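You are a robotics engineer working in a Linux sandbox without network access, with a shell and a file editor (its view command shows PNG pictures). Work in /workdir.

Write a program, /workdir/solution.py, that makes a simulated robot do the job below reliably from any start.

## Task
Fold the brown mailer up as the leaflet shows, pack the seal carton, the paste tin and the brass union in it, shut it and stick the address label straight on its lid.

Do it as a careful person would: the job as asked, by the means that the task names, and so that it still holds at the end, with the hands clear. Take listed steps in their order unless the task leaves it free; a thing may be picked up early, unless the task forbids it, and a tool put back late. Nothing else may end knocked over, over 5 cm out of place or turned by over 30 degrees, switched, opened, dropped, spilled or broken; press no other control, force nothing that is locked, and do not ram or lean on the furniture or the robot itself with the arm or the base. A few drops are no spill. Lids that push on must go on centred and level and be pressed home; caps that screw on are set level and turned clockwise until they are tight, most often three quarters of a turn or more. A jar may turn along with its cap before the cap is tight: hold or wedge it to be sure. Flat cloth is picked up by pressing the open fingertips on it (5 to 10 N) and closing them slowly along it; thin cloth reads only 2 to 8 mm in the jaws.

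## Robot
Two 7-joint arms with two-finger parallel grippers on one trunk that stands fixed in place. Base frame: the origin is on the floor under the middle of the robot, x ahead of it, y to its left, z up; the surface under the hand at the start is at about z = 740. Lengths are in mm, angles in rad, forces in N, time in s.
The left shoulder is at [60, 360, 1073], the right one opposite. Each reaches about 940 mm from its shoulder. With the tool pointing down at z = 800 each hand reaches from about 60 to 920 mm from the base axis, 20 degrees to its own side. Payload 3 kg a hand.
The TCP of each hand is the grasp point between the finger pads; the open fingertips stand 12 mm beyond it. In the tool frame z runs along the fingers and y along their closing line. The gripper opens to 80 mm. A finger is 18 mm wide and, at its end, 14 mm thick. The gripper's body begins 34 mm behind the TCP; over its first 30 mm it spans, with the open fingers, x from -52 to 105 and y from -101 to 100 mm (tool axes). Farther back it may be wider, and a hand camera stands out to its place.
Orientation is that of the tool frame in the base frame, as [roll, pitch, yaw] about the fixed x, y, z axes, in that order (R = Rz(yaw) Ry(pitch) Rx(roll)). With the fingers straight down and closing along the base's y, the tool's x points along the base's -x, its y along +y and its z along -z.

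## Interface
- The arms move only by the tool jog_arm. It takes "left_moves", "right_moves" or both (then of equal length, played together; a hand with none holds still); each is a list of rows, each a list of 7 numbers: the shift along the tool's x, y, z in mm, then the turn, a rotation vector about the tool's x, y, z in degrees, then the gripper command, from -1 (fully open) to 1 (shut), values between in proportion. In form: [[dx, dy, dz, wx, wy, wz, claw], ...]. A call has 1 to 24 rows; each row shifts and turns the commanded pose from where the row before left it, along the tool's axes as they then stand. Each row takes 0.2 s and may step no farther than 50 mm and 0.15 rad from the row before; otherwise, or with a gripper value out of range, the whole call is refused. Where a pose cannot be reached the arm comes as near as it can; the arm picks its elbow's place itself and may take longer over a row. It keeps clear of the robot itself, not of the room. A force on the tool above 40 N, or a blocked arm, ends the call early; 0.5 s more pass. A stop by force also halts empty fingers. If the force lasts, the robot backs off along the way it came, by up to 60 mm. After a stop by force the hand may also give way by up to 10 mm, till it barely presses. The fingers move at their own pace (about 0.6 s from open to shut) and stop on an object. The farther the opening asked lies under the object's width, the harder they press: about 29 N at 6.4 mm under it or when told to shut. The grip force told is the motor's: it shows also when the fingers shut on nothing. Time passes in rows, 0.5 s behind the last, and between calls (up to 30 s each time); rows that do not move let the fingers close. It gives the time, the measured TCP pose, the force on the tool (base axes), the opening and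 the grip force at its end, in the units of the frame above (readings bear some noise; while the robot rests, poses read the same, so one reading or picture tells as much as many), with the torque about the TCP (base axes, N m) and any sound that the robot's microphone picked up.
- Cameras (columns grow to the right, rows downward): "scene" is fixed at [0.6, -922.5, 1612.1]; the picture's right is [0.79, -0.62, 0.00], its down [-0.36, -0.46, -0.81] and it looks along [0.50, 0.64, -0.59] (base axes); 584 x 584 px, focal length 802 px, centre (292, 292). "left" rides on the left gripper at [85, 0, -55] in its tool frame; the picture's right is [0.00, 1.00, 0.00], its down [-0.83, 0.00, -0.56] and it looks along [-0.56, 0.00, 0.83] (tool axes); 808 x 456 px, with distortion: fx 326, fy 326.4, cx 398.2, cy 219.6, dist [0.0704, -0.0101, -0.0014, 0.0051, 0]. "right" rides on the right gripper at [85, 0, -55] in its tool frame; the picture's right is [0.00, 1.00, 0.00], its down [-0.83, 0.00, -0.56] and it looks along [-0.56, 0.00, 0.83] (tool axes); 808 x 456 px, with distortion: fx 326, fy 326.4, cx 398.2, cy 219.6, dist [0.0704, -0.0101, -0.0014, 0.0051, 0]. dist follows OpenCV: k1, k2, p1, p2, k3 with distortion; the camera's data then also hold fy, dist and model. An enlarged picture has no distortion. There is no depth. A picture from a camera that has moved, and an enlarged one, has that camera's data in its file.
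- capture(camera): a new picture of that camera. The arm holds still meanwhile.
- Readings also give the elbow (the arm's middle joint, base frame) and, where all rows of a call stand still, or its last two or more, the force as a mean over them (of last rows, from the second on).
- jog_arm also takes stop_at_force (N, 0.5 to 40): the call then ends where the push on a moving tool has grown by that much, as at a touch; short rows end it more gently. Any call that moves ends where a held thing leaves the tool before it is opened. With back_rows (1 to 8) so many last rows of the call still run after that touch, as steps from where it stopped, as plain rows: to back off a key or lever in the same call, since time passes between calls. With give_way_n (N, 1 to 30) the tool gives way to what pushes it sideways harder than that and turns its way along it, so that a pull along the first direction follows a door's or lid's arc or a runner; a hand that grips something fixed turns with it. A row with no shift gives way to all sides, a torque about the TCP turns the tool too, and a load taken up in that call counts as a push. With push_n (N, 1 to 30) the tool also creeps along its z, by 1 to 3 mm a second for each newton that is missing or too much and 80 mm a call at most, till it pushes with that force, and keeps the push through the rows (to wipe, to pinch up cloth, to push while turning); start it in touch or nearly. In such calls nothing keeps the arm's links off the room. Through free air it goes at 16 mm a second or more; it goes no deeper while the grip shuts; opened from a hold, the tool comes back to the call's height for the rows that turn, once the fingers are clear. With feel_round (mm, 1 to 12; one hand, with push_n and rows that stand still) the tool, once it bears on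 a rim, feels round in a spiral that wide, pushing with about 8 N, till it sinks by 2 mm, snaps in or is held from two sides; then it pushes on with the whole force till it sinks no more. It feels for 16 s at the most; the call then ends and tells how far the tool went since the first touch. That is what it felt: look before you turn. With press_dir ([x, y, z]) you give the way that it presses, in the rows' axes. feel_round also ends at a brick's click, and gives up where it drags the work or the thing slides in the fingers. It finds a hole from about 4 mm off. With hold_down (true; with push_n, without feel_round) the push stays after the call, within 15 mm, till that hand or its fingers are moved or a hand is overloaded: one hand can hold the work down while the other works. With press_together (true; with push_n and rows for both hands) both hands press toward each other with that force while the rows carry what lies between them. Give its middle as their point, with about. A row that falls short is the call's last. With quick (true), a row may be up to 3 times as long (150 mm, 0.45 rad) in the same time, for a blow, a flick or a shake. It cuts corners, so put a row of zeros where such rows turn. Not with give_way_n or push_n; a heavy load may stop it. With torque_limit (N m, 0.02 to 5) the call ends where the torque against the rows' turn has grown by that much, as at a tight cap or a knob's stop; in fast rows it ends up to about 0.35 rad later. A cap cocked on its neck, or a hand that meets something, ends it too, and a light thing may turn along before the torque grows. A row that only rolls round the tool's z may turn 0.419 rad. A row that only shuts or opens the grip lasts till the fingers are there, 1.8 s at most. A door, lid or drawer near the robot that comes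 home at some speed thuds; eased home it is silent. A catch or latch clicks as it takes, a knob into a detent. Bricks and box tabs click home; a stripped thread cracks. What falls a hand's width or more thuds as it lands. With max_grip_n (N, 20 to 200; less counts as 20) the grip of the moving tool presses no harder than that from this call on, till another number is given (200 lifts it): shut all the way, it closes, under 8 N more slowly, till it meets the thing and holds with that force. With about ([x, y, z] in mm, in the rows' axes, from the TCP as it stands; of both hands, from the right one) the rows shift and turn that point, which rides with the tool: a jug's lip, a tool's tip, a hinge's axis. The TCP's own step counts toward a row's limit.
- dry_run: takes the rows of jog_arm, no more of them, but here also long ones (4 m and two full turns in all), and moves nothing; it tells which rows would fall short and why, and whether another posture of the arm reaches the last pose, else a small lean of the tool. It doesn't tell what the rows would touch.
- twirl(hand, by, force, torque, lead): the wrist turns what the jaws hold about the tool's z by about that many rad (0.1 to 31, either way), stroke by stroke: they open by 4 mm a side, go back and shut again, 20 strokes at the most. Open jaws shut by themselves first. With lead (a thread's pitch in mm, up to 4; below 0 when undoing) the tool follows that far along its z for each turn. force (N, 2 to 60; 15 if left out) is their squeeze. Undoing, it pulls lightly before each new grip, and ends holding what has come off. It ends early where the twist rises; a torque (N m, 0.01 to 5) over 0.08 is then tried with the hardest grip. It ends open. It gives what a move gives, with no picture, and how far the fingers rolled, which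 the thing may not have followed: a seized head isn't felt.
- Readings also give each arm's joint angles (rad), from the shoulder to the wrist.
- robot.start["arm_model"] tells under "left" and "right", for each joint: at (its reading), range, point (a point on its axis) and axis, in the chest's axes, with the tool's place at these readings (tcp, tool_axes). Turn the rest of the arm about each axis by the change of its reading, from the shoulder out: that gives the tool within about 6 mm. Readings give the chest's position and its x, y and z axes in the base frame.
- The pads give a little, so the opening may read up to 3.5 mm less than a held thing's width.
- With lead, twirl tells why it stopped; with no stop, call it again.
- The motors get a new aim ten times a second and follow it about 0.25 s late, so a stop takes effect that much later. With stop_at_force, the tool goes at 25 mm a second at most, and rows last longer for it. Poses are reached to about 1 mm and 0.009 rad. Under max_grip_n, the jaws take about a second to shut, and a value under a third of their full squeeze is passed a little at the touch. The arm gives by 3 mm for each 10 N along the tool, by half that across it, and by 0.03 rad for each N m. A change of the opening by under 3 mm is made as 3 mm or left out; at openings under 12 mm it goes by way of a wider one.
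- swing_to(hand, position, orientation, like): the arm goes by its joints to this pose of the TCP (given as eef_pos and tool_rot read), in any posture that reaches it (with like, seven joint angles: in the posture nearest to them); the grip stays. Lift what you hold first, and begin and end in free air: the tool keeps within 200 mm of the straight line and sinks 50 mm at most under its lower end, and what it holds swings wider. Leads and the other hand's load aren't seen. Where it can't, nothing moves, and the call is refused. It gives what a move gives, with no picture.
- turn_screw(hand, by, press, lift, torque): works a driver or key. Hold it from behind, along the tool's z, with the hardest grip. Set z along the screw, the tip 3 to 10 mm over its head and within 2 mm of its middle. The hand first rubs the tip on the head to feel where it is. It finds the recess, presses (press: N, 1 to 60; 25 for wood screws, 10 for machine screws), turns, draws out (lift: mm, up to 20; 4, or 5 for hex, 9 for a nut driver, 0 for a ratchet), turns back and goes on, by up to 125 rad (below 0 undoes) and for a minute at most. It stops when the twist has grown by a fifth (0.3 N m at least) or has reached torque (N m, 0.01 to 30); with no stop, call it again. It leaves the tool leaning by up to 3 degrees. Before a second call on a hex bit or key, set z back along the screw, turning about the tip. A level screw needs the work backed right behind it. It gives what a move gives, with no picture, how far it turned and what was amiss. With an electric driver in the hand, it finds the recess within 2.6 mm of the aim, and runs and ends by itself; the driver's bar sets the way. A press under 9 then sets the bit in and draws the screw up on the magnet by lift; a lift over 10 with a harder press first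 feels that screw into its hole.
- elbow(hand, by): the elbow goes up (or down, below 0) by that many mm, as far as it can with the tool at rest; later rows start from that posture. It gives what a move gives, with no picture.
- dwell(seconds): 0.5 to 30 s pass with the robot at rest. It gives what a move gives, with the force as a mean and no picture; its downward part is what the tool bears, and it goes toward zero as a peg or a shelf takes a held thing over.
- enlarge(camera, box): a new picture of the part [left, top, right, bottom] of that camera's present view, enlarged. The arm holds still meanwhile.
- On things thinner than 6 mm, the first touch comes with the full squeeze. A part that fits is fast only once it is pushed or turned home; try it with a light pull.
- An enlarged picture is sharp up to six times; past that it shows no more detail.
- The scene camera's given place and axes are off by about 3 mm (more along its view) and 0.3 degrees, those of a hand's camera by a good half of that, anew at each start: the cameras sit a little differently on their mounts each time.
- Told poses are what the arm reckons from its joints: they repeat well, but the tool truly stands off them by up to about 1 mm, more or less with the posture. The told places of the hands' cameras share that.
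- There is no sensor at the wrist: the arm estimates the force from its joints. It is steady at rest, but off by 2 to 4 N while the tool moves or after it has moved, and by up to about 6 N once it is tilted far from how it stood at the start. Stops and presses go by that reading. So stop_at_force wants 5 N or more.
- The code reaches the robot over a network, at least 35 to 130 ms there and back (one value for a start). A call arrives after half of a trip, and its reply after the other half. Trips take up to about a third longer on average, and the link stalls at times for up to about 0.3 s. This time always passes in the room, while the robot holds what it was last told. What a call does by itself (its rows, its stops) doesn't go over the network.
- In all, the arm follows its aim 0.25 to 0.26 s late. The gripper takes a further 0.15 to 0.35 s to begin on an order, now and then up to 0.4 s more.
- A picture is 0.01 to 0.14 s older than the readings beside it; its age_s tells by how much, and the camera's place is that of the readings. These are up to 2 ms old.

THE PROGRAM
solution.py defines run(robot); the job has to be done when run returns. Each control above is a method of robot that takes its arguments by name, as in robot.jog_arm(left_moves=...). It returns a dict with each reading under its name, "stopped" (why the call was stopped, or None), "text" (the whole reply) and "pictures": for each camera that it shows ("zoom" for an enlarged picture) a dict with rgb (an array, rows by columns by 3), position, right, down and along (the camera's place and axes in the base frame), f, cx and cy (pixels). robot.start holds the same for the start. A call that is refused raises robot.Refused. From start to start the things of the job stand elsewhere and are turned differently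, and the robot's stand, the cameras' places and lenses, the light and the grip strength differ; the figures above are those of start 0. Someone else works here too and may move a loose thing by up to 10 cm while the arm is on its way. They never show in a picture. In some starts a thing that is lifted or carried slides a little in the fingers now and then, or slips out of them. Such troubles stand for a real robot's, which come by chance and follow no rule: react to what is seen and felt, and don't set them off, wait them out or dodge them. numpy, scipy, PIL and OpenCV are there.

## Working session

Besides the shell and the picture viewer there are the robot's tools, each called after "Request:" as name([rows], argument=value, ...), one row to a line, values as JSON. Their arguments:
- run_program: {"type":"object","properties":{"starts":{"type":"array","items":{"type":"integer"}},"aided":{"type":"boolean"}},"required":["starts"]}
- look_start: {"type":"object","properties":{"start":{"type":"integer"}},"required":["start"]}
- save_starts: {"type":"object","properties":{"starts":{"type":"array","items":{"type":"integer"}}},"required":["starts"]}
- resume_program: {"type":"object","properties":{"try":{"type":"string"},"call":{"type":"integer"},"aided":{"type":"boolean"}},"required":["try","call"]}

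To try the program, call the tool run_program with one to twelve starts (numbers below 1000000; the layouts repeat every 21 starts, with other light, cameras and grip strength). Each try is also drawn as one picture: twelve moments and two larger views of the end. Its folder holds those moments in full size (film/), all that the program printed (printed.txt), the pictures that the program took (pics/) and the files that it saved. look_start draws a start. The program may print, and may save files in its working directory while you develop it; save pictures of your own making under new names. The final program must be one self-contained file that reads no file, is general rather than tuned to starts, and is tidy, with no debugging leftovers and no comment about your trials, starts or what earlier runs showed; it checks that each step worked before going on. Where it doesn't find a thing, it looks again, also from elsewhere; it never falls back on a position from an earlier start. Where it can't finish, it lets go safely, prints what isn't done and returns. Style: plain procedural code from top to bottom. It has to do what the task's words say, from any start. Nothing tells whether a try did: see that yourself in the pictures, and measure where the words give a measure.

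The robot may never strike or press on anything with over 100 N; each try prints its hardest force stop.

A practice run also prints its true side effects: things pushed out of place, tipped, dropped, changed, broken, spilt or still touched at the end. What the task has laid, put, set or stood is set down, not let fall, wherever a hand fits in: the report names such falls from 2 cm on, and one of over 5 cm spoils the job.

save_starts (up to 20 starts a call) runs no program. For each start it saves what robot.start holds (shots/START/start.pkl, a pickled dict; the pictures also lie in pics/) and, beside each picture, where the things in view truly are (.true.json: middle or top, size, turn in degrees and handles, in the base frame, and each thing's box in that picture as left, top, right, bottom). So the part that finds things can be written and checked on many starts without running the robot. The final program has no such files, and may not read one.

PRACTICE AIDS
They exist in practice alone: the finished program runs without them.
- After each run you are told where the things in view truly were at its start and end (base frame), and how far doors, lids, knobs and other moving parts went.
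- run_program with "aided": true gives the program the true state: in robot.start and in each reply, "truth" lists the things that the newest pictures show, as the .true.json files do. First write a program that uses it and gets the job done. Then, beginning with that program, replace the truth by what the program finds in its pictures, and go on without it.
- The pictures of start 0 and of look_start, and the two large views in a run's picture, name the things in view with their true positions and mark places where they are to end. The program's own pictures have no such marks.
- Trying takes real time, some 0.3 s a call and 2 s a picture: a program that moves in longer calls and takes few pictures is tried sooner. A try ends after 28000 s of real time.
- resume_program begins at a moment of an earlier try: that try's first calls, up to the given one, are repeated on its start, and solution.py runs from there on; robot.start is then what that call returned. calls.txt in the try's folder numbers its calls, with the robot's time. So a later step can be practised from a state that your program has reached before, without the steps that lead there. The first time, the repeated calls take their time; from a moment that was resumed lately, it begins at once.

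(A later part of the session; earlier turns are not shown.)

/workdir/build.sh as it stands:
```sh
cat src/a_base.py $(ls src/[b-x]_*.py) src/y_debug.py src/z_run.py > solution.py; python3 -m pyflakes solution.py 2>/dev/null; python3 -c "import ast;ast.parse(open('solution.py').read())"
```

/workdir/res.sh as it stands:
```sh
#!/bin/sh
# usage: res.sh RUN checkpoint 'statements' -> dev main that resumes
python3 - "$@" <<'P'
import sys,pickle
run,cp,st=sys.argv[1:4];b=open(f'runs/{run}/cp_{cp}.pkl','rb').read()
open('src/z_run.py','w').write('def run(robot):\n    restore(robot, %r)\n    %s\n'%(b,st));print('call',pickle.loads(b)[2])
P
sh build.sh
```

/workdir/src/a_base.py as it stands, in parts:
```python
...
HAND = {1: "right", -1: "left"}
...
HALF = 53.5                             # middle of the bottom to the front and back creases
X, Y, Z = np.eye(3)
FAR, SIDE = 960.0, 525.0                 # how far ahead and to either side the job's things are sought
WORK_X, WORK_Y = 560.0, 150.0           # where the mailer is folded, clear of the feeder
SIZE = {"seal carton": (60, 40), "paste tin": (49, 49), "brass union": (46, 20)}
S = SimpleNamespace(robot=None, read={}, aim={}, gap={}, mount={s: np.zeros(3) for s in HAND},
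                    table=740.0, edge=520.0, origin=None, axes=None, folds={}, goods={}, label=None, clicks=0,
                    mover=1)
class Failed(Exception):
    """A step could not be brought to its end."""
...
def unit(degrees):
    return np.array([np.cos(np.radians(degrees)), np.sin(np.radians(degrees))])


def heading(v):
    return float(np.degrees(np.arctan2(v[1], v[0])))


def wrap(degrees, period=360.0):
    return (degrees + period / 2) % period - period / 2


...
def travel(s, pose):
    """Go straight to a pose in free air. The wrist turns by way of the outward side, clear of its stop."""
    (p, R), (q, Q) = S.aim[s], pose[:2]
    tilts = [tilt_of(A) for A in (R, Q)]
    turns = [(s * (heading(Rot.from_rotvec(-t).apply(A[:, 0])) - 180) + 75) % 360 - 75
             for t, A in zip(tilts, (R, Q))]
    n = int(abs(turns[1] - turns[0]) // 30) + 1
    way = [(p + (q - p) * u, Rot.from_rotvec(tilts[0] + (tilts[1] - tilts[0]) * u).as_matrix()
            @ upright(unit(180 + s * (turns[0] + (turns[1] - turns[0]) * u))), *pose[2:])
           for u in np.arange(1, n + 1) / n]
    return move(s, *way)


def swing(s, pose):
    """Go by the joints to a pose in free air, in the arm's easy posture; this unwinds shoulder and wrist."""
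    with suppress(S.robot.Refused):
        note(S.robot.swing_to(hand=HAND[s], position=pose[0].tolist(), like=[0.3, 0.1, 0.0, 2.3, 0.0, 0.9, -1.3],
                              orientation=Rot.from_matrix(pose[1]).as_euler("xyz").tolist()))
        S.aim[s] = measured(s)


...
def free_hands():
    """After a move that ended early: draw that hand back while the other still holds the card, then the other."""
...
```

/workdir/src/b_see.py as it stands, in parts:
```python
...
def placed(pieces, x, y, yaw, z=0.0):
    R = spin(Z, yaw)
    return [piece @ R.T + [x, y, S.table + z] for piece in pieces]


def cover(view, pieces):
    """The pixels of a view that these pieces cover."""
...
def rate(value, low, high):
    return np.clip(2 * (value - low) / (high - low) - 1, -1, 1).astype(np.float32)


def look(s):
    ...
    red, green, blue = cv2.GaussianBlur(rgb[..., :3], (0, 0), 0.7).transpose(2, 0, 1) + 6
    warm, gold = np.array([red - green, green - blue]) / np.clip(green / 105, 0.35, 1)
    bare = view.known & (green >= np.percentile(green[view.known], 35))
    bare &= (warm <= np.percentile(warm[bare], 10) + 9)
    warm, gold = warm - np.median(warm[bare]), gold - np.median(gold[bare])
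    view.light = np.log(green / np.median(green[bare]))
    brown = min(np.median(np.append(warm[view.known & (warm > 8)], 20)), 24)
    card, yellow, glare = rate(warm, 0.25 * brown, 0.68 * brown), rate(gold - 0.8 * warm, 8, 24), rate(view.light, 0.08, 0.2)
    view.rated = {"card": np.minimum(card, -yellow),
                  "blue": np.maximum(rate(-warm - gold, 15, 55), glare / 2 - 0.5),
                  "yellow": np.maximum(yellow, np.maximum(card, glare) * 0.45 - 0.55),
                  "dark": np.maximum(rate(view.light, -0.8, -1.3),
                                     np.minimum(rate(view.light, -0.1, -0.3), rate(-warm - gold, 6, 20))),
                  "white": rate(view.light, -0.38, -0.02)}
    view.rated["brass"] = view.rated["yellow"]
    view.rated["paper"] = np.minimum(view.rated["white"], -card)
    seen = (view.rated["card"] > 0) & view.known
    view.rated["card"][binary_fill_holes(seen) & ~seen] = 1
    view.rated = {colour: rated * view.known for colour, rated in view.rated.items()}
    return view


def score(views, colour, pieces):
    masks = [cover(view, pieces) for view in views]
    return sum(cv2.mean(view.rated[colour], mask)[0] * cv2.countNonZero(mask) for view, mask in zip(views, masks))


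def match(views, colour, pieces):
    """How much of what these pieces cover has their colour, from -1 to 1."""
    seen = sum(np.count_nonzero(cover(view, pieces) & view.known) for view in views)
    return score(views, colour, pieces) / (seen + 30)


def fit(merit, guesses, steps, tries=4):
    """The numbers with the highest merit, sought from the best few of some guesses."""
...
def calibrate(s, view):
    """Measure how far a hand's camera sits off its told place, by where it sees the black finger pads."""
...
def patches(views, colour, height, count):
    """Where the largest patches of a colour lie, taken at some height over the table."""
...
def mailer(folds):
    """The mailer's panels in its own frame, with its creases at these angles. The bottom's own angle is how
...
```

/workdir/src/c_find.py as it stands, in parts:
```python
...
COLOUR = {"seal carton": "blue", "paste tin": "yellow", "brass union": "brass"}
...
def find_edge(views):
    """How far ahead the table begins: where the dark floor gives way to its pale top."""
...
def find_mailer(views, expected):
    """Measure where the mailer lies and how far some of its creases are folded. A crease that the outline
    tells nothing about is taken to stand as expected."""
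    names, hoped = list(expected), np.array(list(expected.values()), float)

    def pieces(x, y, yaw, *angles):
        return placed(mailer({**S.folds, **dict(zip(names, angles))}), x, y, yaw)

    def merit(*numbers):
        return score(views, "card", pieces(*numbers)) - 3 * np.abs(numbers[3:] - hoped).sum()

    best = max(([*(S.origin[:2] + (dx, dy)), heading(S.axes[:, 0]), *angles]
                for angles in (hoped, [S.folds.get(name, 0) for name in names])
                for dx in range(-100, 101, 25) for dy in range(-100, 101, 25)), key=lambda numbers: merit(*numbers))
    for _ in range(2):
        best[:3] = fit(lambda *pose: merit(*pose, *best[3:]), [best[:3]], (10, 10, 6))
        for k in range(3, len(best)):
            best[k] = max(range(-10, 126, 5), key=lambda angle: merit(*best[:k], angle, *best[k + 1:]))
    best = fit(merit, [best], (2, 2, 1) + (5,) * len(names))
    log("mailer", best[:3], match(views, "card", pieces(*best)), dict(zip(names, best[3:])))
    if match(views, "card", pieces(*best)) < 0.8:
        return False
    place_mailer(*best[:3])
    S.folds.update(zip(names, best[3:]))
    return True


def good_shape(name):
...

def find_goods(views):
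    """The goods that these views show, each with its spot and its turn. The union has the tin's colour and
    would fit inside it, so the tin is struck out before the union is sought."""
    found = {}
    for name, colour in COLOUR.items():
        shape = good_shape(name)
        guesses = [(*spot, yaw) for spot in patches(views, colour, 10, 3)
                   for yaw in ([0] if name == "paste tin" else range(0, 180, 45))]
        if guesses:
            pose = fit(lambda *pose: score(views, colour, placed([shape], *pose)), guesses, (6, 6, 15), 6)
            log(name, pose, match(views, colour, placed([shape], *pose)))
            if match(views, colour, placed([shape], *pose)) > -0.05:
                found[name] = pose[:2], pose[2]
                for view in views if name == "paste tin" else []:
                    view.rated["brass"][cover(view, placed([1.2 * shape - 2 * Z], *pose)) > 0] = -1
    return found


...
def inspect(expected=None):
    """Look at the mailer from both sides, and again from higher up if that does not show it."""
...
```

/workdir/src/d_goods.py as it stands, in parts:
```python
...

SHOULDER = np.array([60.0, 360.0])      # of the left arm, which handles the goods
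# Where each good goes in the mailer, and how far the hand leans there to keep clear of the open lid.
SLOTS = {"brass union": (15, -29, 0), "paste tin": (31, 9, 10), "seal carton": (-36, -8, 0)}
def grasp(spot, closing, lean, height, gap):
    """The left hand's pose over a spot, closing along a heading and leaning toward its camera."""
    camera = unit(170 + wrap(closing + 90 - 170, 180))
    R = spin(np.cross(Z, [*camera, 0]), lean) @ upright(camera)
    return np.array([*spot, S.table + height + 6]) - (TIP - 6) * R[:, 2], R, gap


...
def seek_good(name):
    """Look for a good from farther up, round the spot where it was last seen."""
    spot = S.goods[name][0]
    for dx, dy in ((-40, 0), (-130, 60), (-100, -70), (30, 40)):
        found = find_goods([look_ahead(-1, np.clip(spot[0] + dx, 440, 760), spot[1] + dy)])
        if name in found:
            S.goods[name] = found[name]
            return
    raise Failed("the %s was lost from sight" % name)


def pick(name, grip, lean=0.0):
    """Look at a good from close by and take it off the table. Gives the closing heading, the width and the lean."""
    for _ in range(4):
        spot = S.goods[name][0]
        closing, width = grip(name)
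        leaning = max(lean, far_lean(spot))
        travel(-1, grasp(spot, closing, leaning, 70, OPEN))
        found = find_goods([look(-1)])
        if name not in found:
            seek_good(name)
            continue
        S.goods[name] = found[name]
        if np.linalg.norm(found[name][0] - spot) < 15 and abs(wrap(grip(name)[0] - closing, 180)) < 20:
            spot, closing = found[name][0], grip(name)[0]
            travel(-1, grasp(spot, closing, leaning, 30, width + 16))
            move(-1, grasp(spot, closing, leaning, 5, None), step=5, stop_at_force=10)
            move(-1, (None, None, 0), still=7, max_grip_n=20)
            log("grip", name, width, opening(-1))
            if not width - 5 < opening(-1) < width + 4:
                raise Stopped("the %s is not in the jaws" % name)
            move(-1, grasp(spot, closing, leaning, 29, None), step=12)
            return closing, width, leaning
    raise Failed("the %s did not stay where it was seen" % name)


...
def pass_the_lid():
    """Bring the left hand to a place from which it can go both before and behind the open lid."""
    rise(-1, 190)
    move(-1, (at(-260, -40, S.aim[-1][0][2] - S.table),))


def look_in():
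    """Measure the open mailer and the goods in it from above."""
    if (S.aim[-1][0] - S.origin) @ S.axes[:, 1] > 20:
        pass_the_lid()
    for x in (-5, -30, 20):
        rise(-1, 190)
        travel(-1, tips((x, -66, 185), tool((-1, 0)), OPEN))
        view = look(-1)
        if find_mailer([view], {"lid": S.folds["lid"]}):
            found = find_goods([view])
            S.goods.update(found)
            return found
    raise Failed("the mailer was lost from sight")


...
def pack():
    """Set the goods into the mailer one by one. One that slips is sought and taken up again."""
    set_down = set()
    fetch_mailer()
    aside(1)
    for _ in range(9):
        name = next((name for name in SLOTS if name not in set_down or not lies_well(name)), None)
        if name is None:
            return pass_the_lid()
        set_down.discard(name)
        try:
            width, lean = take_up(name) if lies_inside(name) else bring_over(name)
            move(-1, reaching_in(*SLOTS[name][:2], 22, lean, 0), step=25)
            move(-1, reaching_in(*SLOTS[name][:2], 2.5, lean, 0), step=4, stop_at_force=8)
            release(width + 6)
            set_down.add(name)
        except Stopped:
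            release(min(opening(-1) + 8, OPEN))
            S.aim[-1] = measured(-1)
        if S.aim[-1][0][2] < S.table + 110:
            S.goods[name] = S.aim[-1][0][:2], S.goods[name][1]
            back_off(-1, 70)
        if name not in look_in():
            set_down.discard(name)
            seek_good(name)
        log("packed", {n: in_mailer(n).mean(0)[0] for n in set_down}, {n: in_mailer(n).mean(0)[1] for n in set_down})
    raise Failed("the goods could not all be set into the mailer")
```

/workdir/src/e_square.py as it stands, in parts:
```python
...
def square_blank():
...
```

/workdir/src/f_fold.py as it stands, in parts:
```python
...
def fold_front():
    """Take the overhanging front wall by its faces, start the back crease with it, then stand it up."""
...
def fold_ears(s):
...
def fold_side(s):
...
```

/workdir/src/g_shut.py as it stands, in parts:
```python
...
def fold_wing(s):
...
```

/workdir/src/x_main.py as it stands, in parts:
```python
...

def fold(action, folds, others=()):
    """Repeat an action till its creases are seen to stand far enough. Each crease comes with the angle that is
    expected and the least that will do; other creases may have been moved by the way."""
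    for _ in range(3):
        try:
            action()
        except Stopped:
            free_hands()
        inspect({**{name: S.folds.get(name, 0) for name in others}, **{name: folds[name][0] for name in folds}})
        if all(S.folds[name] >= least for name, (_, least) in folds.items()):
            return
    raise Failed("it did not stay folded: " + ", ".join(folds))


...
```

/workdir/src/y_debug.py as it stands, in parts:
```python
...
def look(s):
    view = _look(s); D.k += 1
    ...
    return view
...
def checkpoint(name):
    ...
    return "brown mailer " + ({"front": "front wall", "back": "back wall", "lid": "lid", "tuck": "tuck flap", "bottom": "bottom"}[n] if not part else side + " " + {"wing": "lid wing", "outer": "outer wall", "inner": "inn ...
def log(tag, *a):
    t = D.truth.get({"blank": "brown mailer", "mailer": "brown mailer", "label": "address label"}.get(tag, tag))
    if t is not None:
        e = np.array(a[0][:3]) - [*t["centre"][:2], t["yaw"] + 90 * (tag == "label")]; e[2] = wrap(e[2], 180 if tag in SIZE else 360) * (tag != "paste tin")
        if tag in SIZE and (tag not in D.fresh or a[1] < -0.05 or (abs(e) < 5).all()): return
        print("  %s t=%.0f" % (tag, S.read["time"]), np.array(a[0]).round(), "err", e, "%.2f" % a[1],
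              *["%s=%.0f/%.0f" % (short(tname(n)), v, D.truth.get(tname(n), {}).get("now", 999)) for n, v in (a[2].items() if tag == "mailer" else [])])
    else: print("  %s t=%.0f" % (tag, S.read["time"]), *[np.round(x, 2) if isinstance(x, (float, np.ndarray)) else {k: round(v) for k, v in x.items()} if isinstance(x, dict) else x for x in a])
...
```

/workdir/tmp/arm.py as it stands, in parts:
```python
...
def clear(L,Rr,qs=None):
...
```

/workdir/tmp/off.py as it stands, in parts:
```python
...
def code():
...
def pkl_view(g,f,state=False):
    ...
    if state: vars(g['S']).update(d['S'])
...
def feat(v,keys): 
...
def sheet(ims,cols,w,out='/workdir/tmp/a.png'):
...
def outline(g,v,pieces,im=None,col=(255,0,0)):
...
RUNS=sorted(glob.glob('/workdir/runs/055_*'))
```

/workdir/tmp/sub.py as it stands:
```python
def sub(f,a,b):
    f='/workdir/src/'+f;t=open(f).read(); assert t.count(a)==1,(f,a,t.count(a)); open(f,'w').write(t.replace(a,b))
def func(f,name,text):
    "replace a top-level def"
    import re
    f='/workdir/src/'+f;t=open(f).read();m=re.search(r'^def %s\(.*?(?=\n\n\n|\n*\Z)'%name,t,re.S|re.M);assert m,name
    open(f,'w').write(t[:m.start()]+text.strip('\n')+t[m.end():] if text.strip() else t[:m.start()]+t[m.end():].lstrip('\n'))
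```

```bash
cd /workdir/runs/065_start15; head -32 printed.txt | cut -c1-230; ls *.pkl; cd ../../tmp; cat > v11.py <<'P'
from off import *
g=code();S=g['S'];globals().update({k:v for k,v in g.items() if not k.startswith('__')});g['log']=print
run=sys.argv[1];V=[pkl_view(g,f'/workdir/runs/{run}/v{int(j):03d}.pkl',True) for j in sys.argv[2:]]
sheet([x for v in V for x in (outline(g,v,placed(mailer(S.folds),*S.origin[:2],heading(S.axes[:,0]))),feat(v,('card','yellow','blue')))],2,540)
P
```

```text
  bite t=659 2.9
  raised: b=76 f=90 LfE=97 d [0. 1. 1.] -90.0
    heard: click, click
  mailer t=767 [561. 147. -91.] err [-2.  -2.5 -0.3] 0.92 f=93/90 b=77/88 lid=17/1 Router=93/90 Rtop=95/91 Rinner=74/89
== side1: call 453 t=769 v35
  bite t=780 2.9
  raised: b=88 f=90 LfE=97 d [-3. -0.  2.] -91.0
    heard: click, click
  mailer t=887 [557. 147. -91.] err [-3.6 -1.9 -0.2] 0.91 f=95/90 b=81/90 lid=13/-0 Louter=89/90 Ltop=90/91 Linner=95/88
== side-1: call 525 t=889 v38
  !! left t=899  err [-67.6  10.8  37.1] ['n: row 23 (row 23: joint 7 at its end (1 is at the shoulder); short by 13.0 mm and 0.122 rad)'] [-0.9  1.5  1.5  1.5 -1.5  1.5 -3.6]
  mailer t=910 [561. 147. -91.] err [-0.1 -1.7 -0.1] 0.99 lid=29/-0
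  seal carton t=910 [ 644. -349.  -21.] err [ -80.4 -832.6   86.3] 0.31
  packed t=915 {} {}
  !! left t=933  err [1.  1.1 7.2] ['n: row 18 (row 18: joint 7 at its end (1 is at the shoulder); short by 1.0 mm and 0.122 rad)'] [-0.6  1.6  1.4  1.  -1.5  1.4 -3.6]
  mailer t=946 [561. 147. -91.] err [ 0.3 -2.5 -0. ] 0.99 lid=28/-0
  seal carton t=946 [ 641. -346.  157.] err [ -82.7 -830.4   84.5] 0.57
  packed t=952 {} {}
  !! left t=963  err [-46.2   6.8  35.6] ['n: row 11 (row 11: joint 7 at its end (1 is at the shoulder); short by 9.0 mm and 0.122 rad)'] [-0.8  1.5  1.5  1.4 -1.5  1.5 -3.6]
  mailer t=974 [561. 147. -91.] err [ 0.3 -2.3  0. ] 0.99 lid=28/-0
  seal carton t=974 [ 637. -336.   47.] err [ -87.  -819.8  -25.7] 0.62
  packed t=983 {} {}
  !! left t=1000  err [0.9 1.1 7.7] ['n: row 18 (row 18: joint 7 at its end (1 is at the shoulder); short by 1.0 mm and 0.14 rad)'] [-0.6  1.6  1.5  1.  -1.6  1.4 -3.6]
  mailer t=1013 [561. 146. -91.] err [ 0.2 -2.8 -0.2] 0.99 lid=28/-0
  seal carton t=1013 [ 640. -338.  156.] err [ -84.2 -822.5   83.3] 0.55
  packed t=1019 {} {}
  !! left t=1030  err [-46.    5.6  34.9] ['n: row 11 (row 11: joint 7 at its end (1 is at the shoulder); short by 9.0 mm and 0.122 rad)'] [-0.8  1.6  1.6  1.4 -1.6  1.6 -3.6]
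  !! left t=1033  err [  0.    1.  -11.9] ['n: row 2 (row 2: joint 7 at its end (1 is at the shoulder); short by 12.0 mm and 0.0 rad)'] [-0.8  1.5  1.6  1.3 -1.5  1.6 -3.6]
Traceback (most recent call last):
cp_side-1.pkl
cp_side1.pkl
v033.pkl
v034.pkl
v035.pkl
v036.pkl
v037.pkl
v038.pkl
v039.pkl
v040.pkl
v041.pkl
v042.pkl
v043.pkl
v044.pkl
v045.pkl
v046.pkl
v047.pkl
v048.pkl
v049.pkl
```

```bash
cd /workdir/tmp; python3 v11.py 065_start15 37 38 39
```

```text
(no output)
```

View /workdir/tmp/a.png

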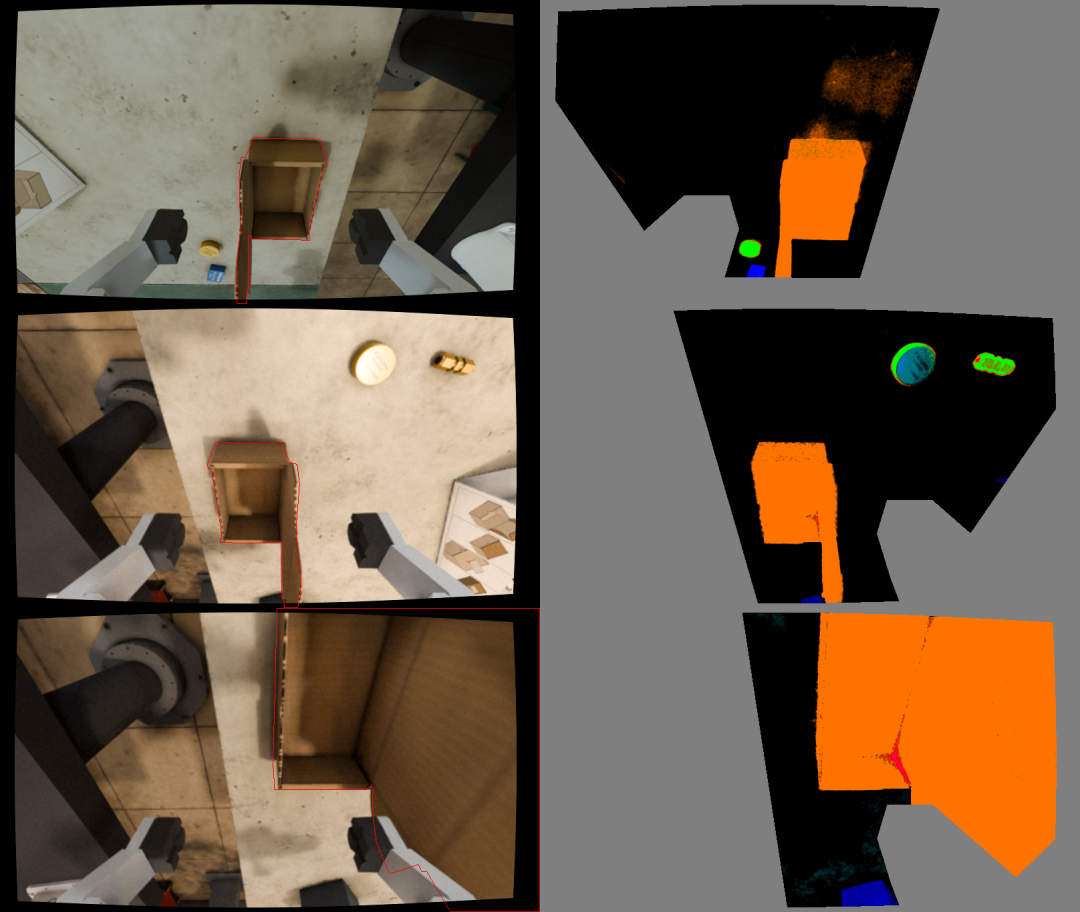

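```bash
cd /workdir/tmp; python3 - <<'P'
from sub import *
sub('c_find.py','''    names, hoped = list(expected), np.array(list(expected.values()), float)
''','''    names, hoped = list(expected), np.array(list(expected.values()), float)
    trust = np.array([3 if name.split()[0] in HAND.values() else 15 for name in names])
''')
sub('c_find.py','3 * np.abs(numbers[3:] - hoped).sum()','trust @ np.abs(numbers[3:] - hoped)')
sub('a_base.py','''    turns = [(s * (heading(Rot.from_rotvec(-t).apply(A[:, 0])) - 180) + 75) % 360 - 75
             for t, A in zip(tilts, (R, Q))]
''','''    middles = [53 + s * heading(point[:2] - SHOULDER * (1, -s)) for point in (p, q)]
    turns = [m + wrap(s * (heading(Rot.from_rotvec(-t).apply(A[:, 0])) - 180) - m)
             for m, t, A in zip(middles, tilts, (R, Q))]
''')
sub('d_goods.py','''SHOULDER = np.array([60.0, 360.0])      # of the left arm, which handles the goods
''','')
sub('a_base.py','''X, Y, Z = np.eye(3)
''','''X, Y, Z = np.eye(3)
SHOULDER = np.array([60.0, 360.0])      # of the left arm, which handles the goods
''')
sub('d_goods.py','unit(170 + wrap(closing + 90 - 170, 180))','unit(160 + wrap(closing + 90 - 160, 180))')
P
cat > v12.py <<'P'
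from off import *
g=code();S=g['S'];globals().update({k:v for k,v in g.items() if not k.startswith('__')})
E=lambda s:{s+' front ear':94,s+' back ear':94,'front':68,'back':75,'lid':0}
W=lambda s:{s+' outer':90,s+' top':90,s+' inner':90,'front':90,'back':90,'lid':0}
for run,k,exp in (('064_start15',24,dict(bottom=0,front=68,back=87,lid=0,tuck=0)),('064_start15',29,E('left')),('064_start15',31,E('right')),('065_start15',34,W('right')),('065_start15',37,W('left')),('064_start15',34,W('right'))):
    V=[pkl_view(g,f'/workdir/runs/{run}/v{j:03d}.pkl',True) for j in (k,k+1)];m=V[-1].truth['brown mailer']
    g['log']=lambda t,p,mt,d:print(np.array(p)-[*m['centre'][:2],m['yaw']],'%.2f'%mt,{k:round(v) for k,v in d.items()})
    find_mailer(V,exp)
P
python3 v12.py
```

```text
[ 0.7 -0.4 -0.5] 0.95 {'bottom': 0, 'front': 68, 'back': 85, 'lid': 5, 'tuck': -2}
[ 0.8 -1.3  0.3] 0.95 {'left front ear': 95, 'left back ear': 92, 'front': 68, 'back': 75, 'lid': 1}
[ 0.4 -0.2 -0. ] 0.95 {'right front ear': 100, 'right back ear': 94, 'front': 70, 'back': 75, 'lid': 0}
[ 1.3 -1.6  0.5] 0.94 {'right outer': 91, 'right top': 90, 'right inner': 90, 'front': 90, 'back': 90, 'lid': 0}
[-0.2 -1.9  0.1] 0.92 {'left outer': 90, 'left top': 90, 'left inner': 90, 'front': 91, 'back': 90, 'lid': 0}
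[ 49.3 -50.  -37.4] 0.78 {'right outer': 86, 'right top': 90, 'right inner': 90, 'front': 89, 'back': 70, 'lid': 10}
```

```bash
cd /workdir/tmp; python3 - <<'P'
from sub import *
sub('c_find.py','pieces(*best)) < 0.8','pieces(*best)) < 0.85')
sub('c_find.py','''def find_goods(views):
    """The goods that these views show, each with its spot and its turn. The union has the tin's colour and
    would fit inside it, so the tin is struck out before the union is sought."""
    found = {}
    for name, colour in COLOUR.items():
        shape = good_shape(name)
''','''def find_goods(views, near=(0, 0), within=np.inf):
    """The goods that these views show near some spot, each with its own spot and its turn. The union has the
    tin's colour and would fit inside it, so the tin is struck out before the union is sought."""
    found = {}
    for name, colour in COLOUR.items():
        shape = good_shape(name)
        for view in views:
            view.rated[colour][np.linalg.norm(view.ground - near, axis=2) > within] = 0
''')
sub('d_goods.py','spot[1] + dy)])','spot[1] + dy)], spot, 230)')
sub('d_goods.py','found = find_goods([look(-1)])','found = find_goods([look(-1)], spot, 180)')
sub('d_goods.py','found = find_goods([view])','found = find_goods([view], S.origin[:2], 130)')
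sub('d_goods.py','for x in (-5, -30, 20):','for x in (-20, -45, 5):')
sub('d_goods.py','{"lid": S.folds["lid"]}','{"lid": 0}')
sub('d_goods.py','''S.aim[-1][0][2] - S.table),))
''','''S.aim[-1][0][2] - S.table),))
    swing(-1, S.aim[-1])
''')
t=open('/workdir/src/x_main.py').read()
i=t.index('def fold(')
t=t[:i]+'''def fold(action, expected, least):
    """Repeat an action till some creases are seen to stand at least so far folded."""
    for _ in range(3):
        try:
            action()
        except Stopped:
            free_hands()
        inspect(expected)
        if all(S.folds[name] >= least[name] for name in least):
            return
    raise Failed("it did not stay folded: " + ", ".join(least))


def fold_walls():
    fold(lambda: (square_blank(), fold_front()), dict(bottom=0, front=68, back=22, lid=0), dict(front=55, back=12))
    checkpoint("front")
    fold(fold_back, dict(bottom=0, front=68, back=86, lid=0), dict(back=72))
    checkpoint("back")


def fold_in_ears():
    for s in (-1, 1):
        ears = [HAND[s] + " front ear", HAND[s] + " back ear"]
        fold(lambda: fold_ears(s), dict(dict.fromkeys(ears, 94), front=68, back=75, lid=0), dict.fromkeys(ears, 70))
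        checkpoint("ears%d" % s)


def close_sides():
    for s in (1, -1):
        panels, clicks = [HAND[s] + part for part in (" outer", " top", " inner")], S.clicks
        for _ in range(2):
            fold(lambda: fold_side(s), dict(dict.fromkeys(panels, 90), front=90, back=90, lid=0),
                 dict(zip(panels, (82, 45, 45))))
            if S.clicks >= clicks + 2:
                break
        checkpoint("side%d" % s)


def shut_mailer():
    for s in (-1, 1):
        fold(lambda: fold_wing(s), {HAND[s] + " wing": 96, "lid": 2, "tuck": 0}, {HAND[s] + " wing": 80})
        checkpoint("wing%d" % s)
    fold(fold_tuck, dict(lid=2, tuck=48), dict(tuck=35))
    checkpoint("tuck")
    fold(shut_lid, dict(lid=90, tuck=90), dict(lid=84, tuck=75))
    checkpoint("shut")
'''
open('/workdir/src/x_main.py','w').write(t)
P
cd ..; ./res.sh 065_start15 side-1 'S.folds.update(front=90,back=90,lid=0); inspect(dict(lid=0)); pack(); checkpoint("packed"); shut_mailer()'
```

```text
call 525
```

Request:
resume_program(try="065_start15", call=525, aided=true)

```text
start 15: the program crashed; ended at 951 s after 49 calls; force stops 0; side effects: none; picture: runs/066_start15/film.png
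truly, at the start (base frame, mm): brown mailer middle [652.0, -99.0, 741.0], turned -1.0 degrees; seal carton middle [858.0, 158.0, 748.0], turned 73.0 degrees; brown mailer inside top [652.0, -95.0, 743.0], turned -1.0 degrees; paste tin middle [510.0, 237.0, 748.0], turned 138.0 degrees; brass union middle [712.0, 218.0, 748.0], turned 166.0 degrees; address label middle [592.0, -377.0, 815.0], turned -62.0 degrees; label feeder middle [632.0, -355.0, 777.0], turned -62.0 degrees; brown mailer front wall middle [650.0, -181.0, 741.0], turned to 0.0 degrees (shut 90.0, open 0.0); brown mailer left front ear middle [537.0, -177.0, 741.0], turned to -0.0 degrees (shut 90.0, open 0.0); brown mailer tuck flap middle [658.0, 142.0, 741.0], turned to -0.0 degrees (shut 90.0, open 0.0); brown mailer left outer wall middle [529.0, -96.0, 741.0], turned to -0.0 degrees (shut 90.0, open 0.0); brown mailer left lid wing middle [553.0, 68.0, 741.0], turned to 0.0 degrees (shut 90.0, open 0.0); brown mailer left wall top middle [497.0, -95.0, 741.0], turned to 0.0 degrees (shut 90.0, open 0.0); brown mailer lid middle [656.0, 64.0, 741.0], turned to -0.0 degrees (shut 90.0, open 0.0); brown mailer right front ear middle [763.0, -183.0, 741.0], turned to -0.0 degrees (shut 90.0, open 0.0); brown mailer left inner wall middle [465.0, -94.0, 741.0], turned to 0.0 degrees (shut 90.0, open 0.0)
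truly, at the end (base frame, mm): brown mailer middle [561.0, 149.0, 741.0], turned -91.0 degrees; seal carton middle [724.0, 484.0, 748.0], turned 73.0 degrees; brown mailer inside top [565.0, 149.0, 743.0], turned -91.0 degrees; paste tin middle [724.0, 365.0, 749.0], turned 138.0 degrees; brass union middle [532.0, 132.0, 751.0], turned -92.0 degrees; address label middle [592.0, -377.0, 815.0], turned -62.0 degrees; brown mailer tuck flap middle [616.0, 148.0, 929.0], turned to 1.1 degrees (shut 90.0, open 0.0); brown mailer right lid wing middle [614.0, 45.0, 852.0], turned to 0.0 degrees (shut 90.0, open 0.0); brown mailer lid middle [615.0, 148.0, 851.0], turned to -0.2 degrees (shut 90.0, open 0.0); brown mailer left lid wing middle [616.0, 252.0, 852.0], turned to 2.7 degrees (shut 90.0, open 0.0); brown mailer right wall top middle [559.0, 59.0, 799.0], turned to 90.7 degrees (shut 90.0, open 0.0); brown mailer right outer wall middle [559.0, 56.0, 771.0], turned to 89.5 degrees (shut 90.0, open 0.0); brown mailer right inner wall middle [559.0, 63.0, 771.0], turned to 88.6 degrees (shut 90.0, open 0.0); brown mailer right front ear middle [529.0, 60.0, 769.0], turned to 89.5 degrees (shut 90.0, open 0.0); label feeder middle [632.0, -355.0, 777.0], turned -62.0 degrees; brown mailer left wall top middle [562.0, 240.0, 799.0], turned to 90.8 degrees (shut 90.0, open 0.0)
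truly, parts that move: brown mailer front wall turns from 90 (shut) to 0 (open) degrees: 0 at the start, 0 to 90.2 on the way, 89.9 at the end; brown mailer left front ear turns from 90 (shut) to 0 (open) degrees: -0 at the start, -0 to 96.7 on the way, 89.7 at the end; brown mailer tuck flap turns from 90 (shut) to 0 (open) degrees: -0 at the start, -0 to 1.1 on the way, 1.1 at the end; brown mailer left outer wall turns from 90 (shut) to 0 (open) degrees: -0 at the start, -0 to 90.5 on the way, 89.5 at the end; brown mailer left lid wing turns from 90 (shut) to 0 (open) degrees: 0 at the start, 0 to 2.7 on the way, 2.7 at the end; brown mailer left wall top turns from 90 (shut) to 0 (open) degrees: 0 at the start, 0 to 99.2 on the way, 90.8 at the end; brown mailer lid turns from 90 (shut) to 0 (open) degrees: -0 at the start, -0.2 to 5.4 on the way, -0.2 at the end; brown mailer right front ear turns from 90 (shut) to 0 (open) degrees: -0 at the start, -0 to 93.3 on the way, 89.5 at the end
  mailer t=896 [562. 148. -91.] err [ 0.5 -1.3 -0.1] 0.93 lid=1/-0
  grip t=912 brass union 46 45.6
  mailer t=934 [562. 148. -91.] err [ 0.9 -0.9  0.2] 0.99 lid=0/-0
  seal carton t=934 [665.   7.  90.] err [ -59.  -476.7   17. ] 0.00
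  paste tin t=934 [535. 125.  24.] err [-188.6 -239.6    0. ] 0.18
  paste tin t=948 [547. 136. -15.] err [-177.4 -228.9    0. ] 0.05
Traceback (most recent call last):
  File "solution.py", line 1435, in run
    S.folds.update(front=90,back=90,lid=0); inspect(dict(lid=0)); pack(); checkpoint("packed"); shut_mailer()
                                                                  ~~~~^^
  File "solution.py", line 786, in pack
    seek_good(name)
    ~~~~~~~~~^^^^^^
  File "solution.py", line 609, in seek_good
    raise Failed("the %s was lost from sight" % name)
<run_path>.Failed: the brass union was lost from sight
```

```bash
cd /workdir/tmp; ls ../runs | tail -3; ls ../runs/066_start15/*.pkl; python3 v11.py 066_start15 41 42 46
```

```text
064_start15
065_start15
066_start15
../runs/066_start15/v039.pkl
../runs/066_start15/v040.pkl
../runs/066_start15/v041.pkl
../runs/066_start15/v042.pkl
../runs/066_start15/v043.pkl
../runs/066_start15/v044.pkl
../runs/066_start15/v045.pkl
../runs/066_start15/v046.pkl
```

View /workdir/tmp/a.png

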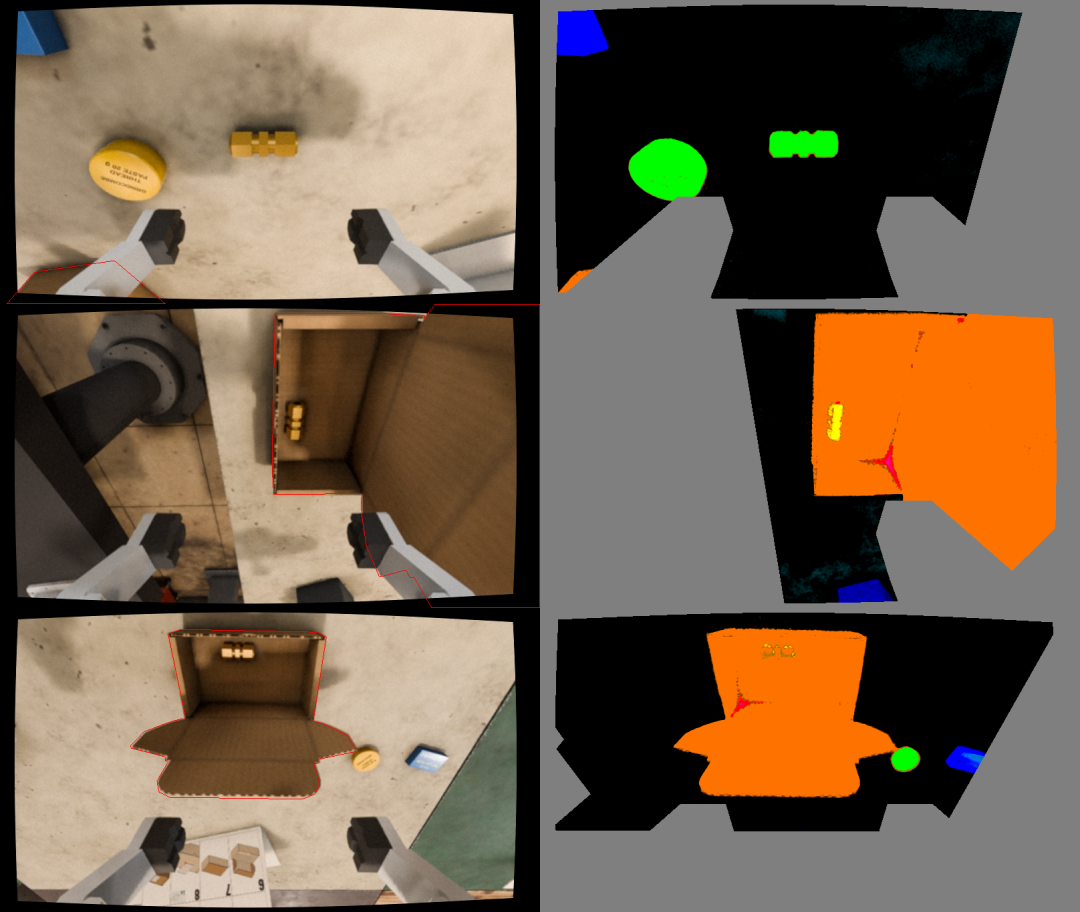

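```bash
cd /workdir/tmp; python3 - <<'P'
from sub import *
sub('b_see.py','''                  "yellow": np.maximum(yellow, np.maximum(card, glare) * 0.45 - 0.55),
''','''                  "yellow": np.maximum(yellow, np.maximum(sheen, glare) * 0.45 - 0.55),
                  "brass": np.maximum(yellow, np.maximum(card, glare) * 0.45 - 0.55),
''')
sub('b_see.py','''    view.rated["brass"] = view.rated["yellow"]
''','')
sub('b_see.py','''    view.rated = {"card"''','''    sheen = np.minimum(card, rate(view.light, -0.15, 0))
    view.rated = {"card"''')
sub('b_see.py','glare / 2 - 0.5)','glare * 0.45 - 0.55)')
func('c_find.py','find_goods','''
def filled(view, colour, pieces):
    """Whether the outline of some pieces is filled with a colour, or with that colour and its glare."""
    rated = view.rated[colour][cover(view, pieces) > 0]
    log("filled", colour, rated.size, np.mean((rated > -0.5) & (rated != 0)) if rated.size else 0, np.mean(rated > 0.2) if rated.size else 0)
    return rated.size > 40 and np.mean((rated > -0.5) & (rated != 0)) > 0.7 and np.mean(rated > 0.2) > 0.08


def find_goods(views, near=(0, 0), within=np.inf):
    """The goods that these views show near some spot, each with its own spot and its turn. The union has the
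    tin's colour and would fit inside it, so the tin is struck out before the union is sought."""
    found = {}
    for name, colour in COLOUR.items():
        shape = good_shape(name)
        for view in views:
            view.rated[colour][np.linalg.norm(view.ground - near, axis=2) > within] = 0
        guesses = [(*spot, yaw) for spot in patches(views, colour, 10, 3)
                   for yaw in ([0] if name == "paste tin" else range(0, 180, 45))]
        if guesses:
            pose = fit(lambda *pose: score(views, colour, placed([shape], *pose)), guesses, (6, 6, 15), 6)
            if any([filled(view, colour, placed([shape], *pose)) for view in views]):
                log(name, pose, match(views, colour, placed([shape], *pose)))
                found[name] = pose[:2], pose[2]
                for view in views if name == "paste tin" else []:
                    view.rated["brass"][cover(view, placed([1.2 * shape - 2 * Z], *pose)) > 0] = -1
    return found
''')
sub('y_debug.py','def log(tag, *a):\n','def log(tag, *a):\n    if tag == "filled": return\n')
P
cat > v13.py <<'P'
from off import *
g=code();S=g['S'];globals().update({k:v for k,v in g.items() if not k.startswith('__')})
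L=[];g['log']=lambda t,*a:L.append(a) if t=='filled' else None
def show(V,*a):
    L.clear();F=find_goods(V,*a);T=V[-1].truth;out=''
    for n,c in COLOUR.items():
        b=max([x for x in L if x[0]==c and x[1]>40],key=lambda x:x[2],default=None)
        out+=' | '+n[:2]+(' %.0f'%np.linalg.norm(F[n][0]-T[n]['centre'][:2]) if n in F else ' --')+(' %.2f %.2f'%b[2:] if b else '')
    return out
if sys.argv[1]=='box':
    for k in sys.argv[3:]:
        v=pkl_view(g,f'/workdir/runs/{sys.argv[2]}/v{int(k):03d}.pkl',True);print(k,show([v],S.origin[:2],130))
else:
  for r in RUNS[int(sys.argv[1])::2]:
    S.edge=520
    for s,k in((1,1),(-1,2)): S.mount[s]=np.zeros(3);calibrate(s,pkl_view(g,f'{r}/v{k:03d}.pkl'))
    V=[pkl_view(g,f'{r}/v{k:03d}.pkl') for k in (1,2)];S.edge=find_edge(V)
    V=[pkl_view(g,f'{r}/v{k:03d}.pkl') for k in range(1,11)];T=V[-1].truth
    print(r[-2:],'survey',show(V[:2]),'  ',*[show([V[6+k]],np.array(T[n]['centre'][:2]),180).split('|')[k+1] for k,n in enumerate(SIZE)])
P
(python3 v13.py 0 > o0.txt &  python3 v13.py 1 > o1.txt; wait); cat o0.txt o1.txt; python3 v13.py box 066_start15 42 43 44 45 46
```

```text
21 survey  | se 2 0.92 0.47 | pa 4 0.94 0.91 | br 2 0.97 0.51     se 2 0.95 0.79   pa 2 0.98 0.96   br 2 0.97 0.77
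23 survey  | se 1 0.99 0.95 | pa 2 0.96 0.91 | br 1 0.97 0.41     se 1 0.97 0.92   pa 1 0.99 0.97   br 2 0.97 0.80
28 survey  | se 9 0.89 0.86 | pa 1 0.94 0.85 | br 2 0.95 0.74     se 2 0.97 0.94   pa 2 0.98 0.95   br 2 0.95 0.84
33 survey  | se 3 0.97 0.95 | pa 2 0.98 0.94 | br 3 0.93 0.71     se 1 0.96 0.91   pa 1 0.97 0.89   br 1 0.93 0.81
36 survey  | se 4 0.96 0.93 | pa 2 0.92 0.13 | br 1 0.94 0.68     se 2 0.98 0.96   pa 1 0.98 0.96   br 1 0.95 0.89
38 survey  | se 2 0.99 0.97 | pa 2 0.97 0.92 | br 2 0.95 0.78     se 1 0.98 0.96   pa 1 0.98 0.97   br 1 0.93 0.84
22 survey  | se 4 0.95 0.92 | pa 4 0.97 0.87 | br 2 0.95 0.52     se 1 0.98 0.96   pa 2 0.98 0.94   br 2 0.97 0.50
27 survey  | se 4 0.97 0.93 | pa 1 0.99 0.95 | br 1 0.90 0.75     se 2 0.96 0.94   pa 1 0.99 0.92   br 2 0.94 0.90
30 survey  | se 5 0.98 0.93 | pa -- 0.67 0.61 | br 169 0.88 0.84     se 2 0.97 0.93   pa 2 0.98 0.96   br 2 0.97 0.80
34 survey  | se 1 0.95 0.90 | pa 2 0.99 0.96 | br 3 0.95 0.67     se 0 0.96 0.94   pa 1 0.99 0.91   br 1 0.93 0.87
37 survey  | se 2 0.96 0.92 | pa 7 0.84 0.80 | br 3 0.94 0.76     se 1 0.96 0.92   pa 2 0.95 0.94   br 0 0.96 0.71
41 survey  | se 2 0.97 0.92 | pa 2 0.97 0.93 | br 2 0.91 0.71     se 1 0.96 0.94   pa 1 0.99 0.97   br 2 0.92 0.87
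42  | se -- 0.00 0.00 | pa -- 0.36 0.30 | br 5 1.00 0.70
43  | se -- | pa -- | br --
44  | se -- | pa -- | br --
45  | se -- | pa -- 0.21 0.16 | br 10 1.00 0.41
46  | se -- | pa -- 0.24 0.02 | br -- 1.00 0.06
```

```bash
cd /workdir/tmp; python3 - <<'P'
from sub import *
sub('c_find.py','''    log("filled", colour, rated.size, np.mean((rated > -0.5) & (rated != 0)) if rated.size else 0, np.mean(rated > 0.2) if rated.size else 0)
''','')
sub('c_find.py','(rated != 0)) > 0.7 and np.mean(rated > 0.2) > 0.08','(rated != 0)) > 0.62 and np.mean(rated > 0.2) > 0.06')
sub('c_find.py','any([filled(view, colour, placed([shape], *pose)) for view in views])','any(filled(view, colour, placed([shape], *pose)) for view in views)')
sub('c_find.py','''                for view in views if name == "paste tin" else []:
                    view.rated["brass"][cover(view, placed([1.2 * shape - 2 * Z], *pose)) > 0] = -1
''','''        if name == "paste tin" and name in {**S.goods, **found}:
            tin = placed([1.2 * shape - 2 * Z], *{**S.goods, **found}[name][0], 0)
            for view in views:
                view.rated["brass"][cover(view, tin) > 0] = -1
''')
sub('d_goods.py','''def look_in():
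    """Measure the open mailer and the goods in it from above."""''','''def look_in(names):
    """Measure the open mailer from above, and those of some goods that are seen in it."""''')
sub('d_goods.py','''            found = find_goods([view], S.origin[:2], 130)
''','''            found = {name: lie for name, lie in find_goods([view], S.origin[:2], 130).items() if name in names}
''')
sub('d_goods.py','if name not in look_in():','if name not in look_in({name, *set_down}):')
P
cd ..; ./res.sh 065_start15 side-1 'S.folds.update(front=90,back=90,lid=0); inspect(dict(lid=0)); pack(); checkpoint("packed"); shut_mailer()'
```

```text
call 525
```

Request:
resume_program(try="065_start15", call=525, aided=true)

```text
start 15: the program crashed; ended at 1477 s after 343 calls; force stops 0; side effects: none; picture: runs/067_start15/film.png
truly, at the start (base frame, mm): brown mailer middle [652.0, -99.0, 741.0], turned -1.0 degrees; seal carton middle [858.0, 158.0, 748.0], turned 73.0 degrees; brown mailer inside top [652.0, -95.0, 743.0], turned -1.0 degrees; paste tin middle [510.0, 237.0, 748.0], turned 138.0 degrees; brass union middle [712.0, 218.0, 748.0], turned 166.0 degrees; address label middle [592.0, -377.0, 815.0], turned -62.0 degrees; label feeder middle [632.0, -355.0, 777.0], turned -62.0 degrees; brown mailer front wall middle [650.0, -181.0, 741.0], turned to 0.0 degrees (shut 90.0, open 0.0); brown mailer left front ear middle [537.0, -177.0, 741.0], turned to -0.0 degrees (shut 90.0, open 0.0); brown mailer tuck flap middle [658.0, 142.0, 741.0], turned to -0.0 degrees (shut 90.0, open 0.0); brown mailer left outer wall middle [529.0, -96.0, 741.0], turned to -0.0 degrees (shut 90.0, open 0.0); brown mailer left lid wing middle [553.0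, 68.0, 741.0], turned to 0.0 degrees (shut 90.0, open 0.0); brown mailer left wall top middle [497.0, -95.0, 741.0], turned to 0.0 degrees (shut 90.0, open 0.0); brown mailer lid middle [656.0, 64.0, 741.0], turned to -0.0 degrees (shut 90.0, open 0.0); brown mailer right front ear middle [763.0, -183.0, 741.0], turned to -0.0 degrees (shut 90.0, open 0.0); brown mailer left inner wall middle [465.0, -94.0, 741.0], turned to 0.0 degrees (shut 90.0, open 0.0)
truly, at the end (base frame, mm): brown mailer middle [630.0, 80.0, 741.0], turned -54.0 degrees; seal carton middle [613.0, 111.0, 751.0], turned -150.0 degrees; brown mailer inside top [633.0, 82.0, 743.0], turned -54.0 degrees; paste tin middle [680.0, 49.0, 752.0], turned 179.0 degrees; brass union middle [628.0, 40.0, 751.0], turned -55.0 degrees; address label middle [592.0, -377.0, 815.0], turned -62.0 degrees; brown mailer tuck flap middle [593.0, 53.0, 861.0], turned to 65.0 degrees (shut 90.0, open 0.0); brown mailer right lid wing middle [677.0, 16.0, 820.0], turned to 96.1 degrees (shut 90.0, open 0.0); brown mailer right wall top middle [683.0, 7.0, 800.0], turned to 89.7 degrees (shut 90.0, open 0.0); brown mailer left lid wing middle [585.0, 145.0, 820.0], turned to 97.7 degrees (shut 90.0, open 0.0); brown mailer lid middle [643.0, 89.0, 835.0], turned to 47.1 degrees (shut 90.0, open 0.0); brown mailer left wall top middle [578.0, 153.0, 800.0], turned to 89.8 degrees (shut 90.0, open 0.0); brown mailer right outer wall middle [685.0, 4.0, 771.0], turned to 89.5 degrees (shut 90.0, open 0.0); brown mailer left outer wall middle [576.0, 156.0, 771.0], turned to 89.5 degrees (shut 90.0, open 0.0); brown mailer left inner wall middle [580.0, 150.0, 771.0], turned to 89.5 degrees (shut 90.0, open 0.0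); brown mailer front wall middle [587.0, 49.0, 770.0], turned to 90.6 degrees (shut 90.0, open 0.0)
truly, parts that move: brown mailer front wall turns from 90 (shut) to 0 (open) degrees: 0 at the start, 0 to 91.3 on the way, 90.6 at the end; brown mailer left front ear turns from 90 (shut) to 0 (open) degrees: -0 at the start, -0 to 89.7 on the way, 89.5 at the end; brown mailer tuck flap turns from 90 (shut) to 0 (open) degrees: -0 at the start, -0 to 110.2 on the way, 65 at the end; brown mailer left outer wall turns from 90 (shut) to 0 (open) degrees: -0 at the start, -0 to 89.7 on the way, 89.5 at the end; brown mailer left lid wing turns from 90 (shut) to 0 (open) degrees: 0 at the start, 0 to 165.3 on the way, 97.7 at the end; brown mailer left wall top turns from 90 (shut) to 0 (open) degrees: 0 at the start, 0 to 91.1 on the way, 89.8 at the end; brown mailer lid turns from 90 (shut) to 0 (open) degrees: -0 at the start, -0.2 to 80.8 on the way, 47.1 at the end; brown mailer right front ear turns from 90 (shut) to 0 (open) degrees: -0 at the start, -0 to 90 on the way, 89.5 at the end
15.] err [ 4.3 -5.   0. ] 0.76
  brass union t=1007 [531. 124.  87.] err [ 0.4 -5.9 -0.6] 0.56
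  packed t=1007 {'seal carton': -35, 'brass union': 23, 'paste tin': 34} {'seal carton': -7, 'brass union': -30, 'paste tin': 10}
== packed: call 604 t=1016 v46
  bite t=1027 9.5
  mailer t=1072 [562. 144. -91.] err [ 1.  -3.4 -0.8] 0.94 Lwing=90/98 lid=4/3 tuck flap=-0/1
== wing-1: call 637 t=1075 v48
  bite t=1087 9.7
  mailer t=1133 [563. 140. -90.] err [ 1.2 -1.5 -0.4] 0.94 Rwing=112/96 lid=4/3 tuck flap=-0/1
== wing1: call 670 t=1135 v50
  bite t=1153 2.8
  !! right t=1157  err [ 3.7  0.2 12.8] ['an: row 6 (row 6: joint 6 at its end (1 is at the shoulder); short by 2.0 mm and 0.052 rad)'] [ 1.6  1.1 -1.   2.   0.1 -0.6 -0.4]
  !! right t=1159  err [ 21.5 292.6  48.5] ['an: row 1 (row 1: joint 6 at its end (1 is at the shoulder); short by 41.0 mm and 0.0 rad)'] [ 1.6  1.1 -1.   2.   0.  -0.6 -0.4]
  !! right t=1166  err [ 21.1 290.2  49.9] ['an: row 1 (row 1: joint 6 at its end (1 is at the shoulder); short by 40.0 mm and 0.0 rad)'] [ 1.7  1.1 -1.   2.   0.  -0.6 -0.4]
  mailer t=1179 [585. 116. -93.] err [-0.  -1.7 -0.6] 0.91 lid=7/6 tuck flap=34/34
  bite t=1197 0.0
  mailer t=1221 [584. 115. -92.] err [-0.2 -2.1  0.1] 0.92 lid=7/6 tuck flap=35/34
  bite t=1239 0.0
  mailer t=1263 [582. 114. -92.] err [ 0.3 -2.   0.4] 0.92 lid=7/6 tuck flap=35/34
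== tuck: call 760 t=1265 v56
  mailer t=1332 [599. 100. -79.] err [-1.  -3.1 -0. ] 0.92 lid=47/46 tuck flap=57/56
  mailer t=1404 [618.  88. -66.] err [ 0.  -2.7 -0.1] 0.94 lid=50/49 tuck flap=60/59
  mailer t=1476 [630.  77. -54.] err [ 0.5 -3.3 -0.4] 0.94 lid=47/47 tuck flap=67/65
Traceback (most recent call last):
  File "solution.py", line 1445, in run
    S.folds.update(front=90,back=90,lid=0); inspect(dict(lid=0)); pack(); checkpoint("packed"); shut_mailer()
                                                                                                ~~~~~~~~~~~^^
  File "solution.py", line 1379, in shut_mailer
    fold(shut_lid, dict(lid=90, tuck=90), dict(lid=84, tuck=75))
    ~~~~^^^^^^^^^^^^^^^^^^^^^^^^^^^^^^^^^^^^^^^^^^^^^^^^^^^^^^^^
  File "solution.py", line 1345, in fold
    raise Failed("it did not stay folded: " + ", ".join(least))
<run_path>.Failed: it did not stay folded: lid, tuck
```

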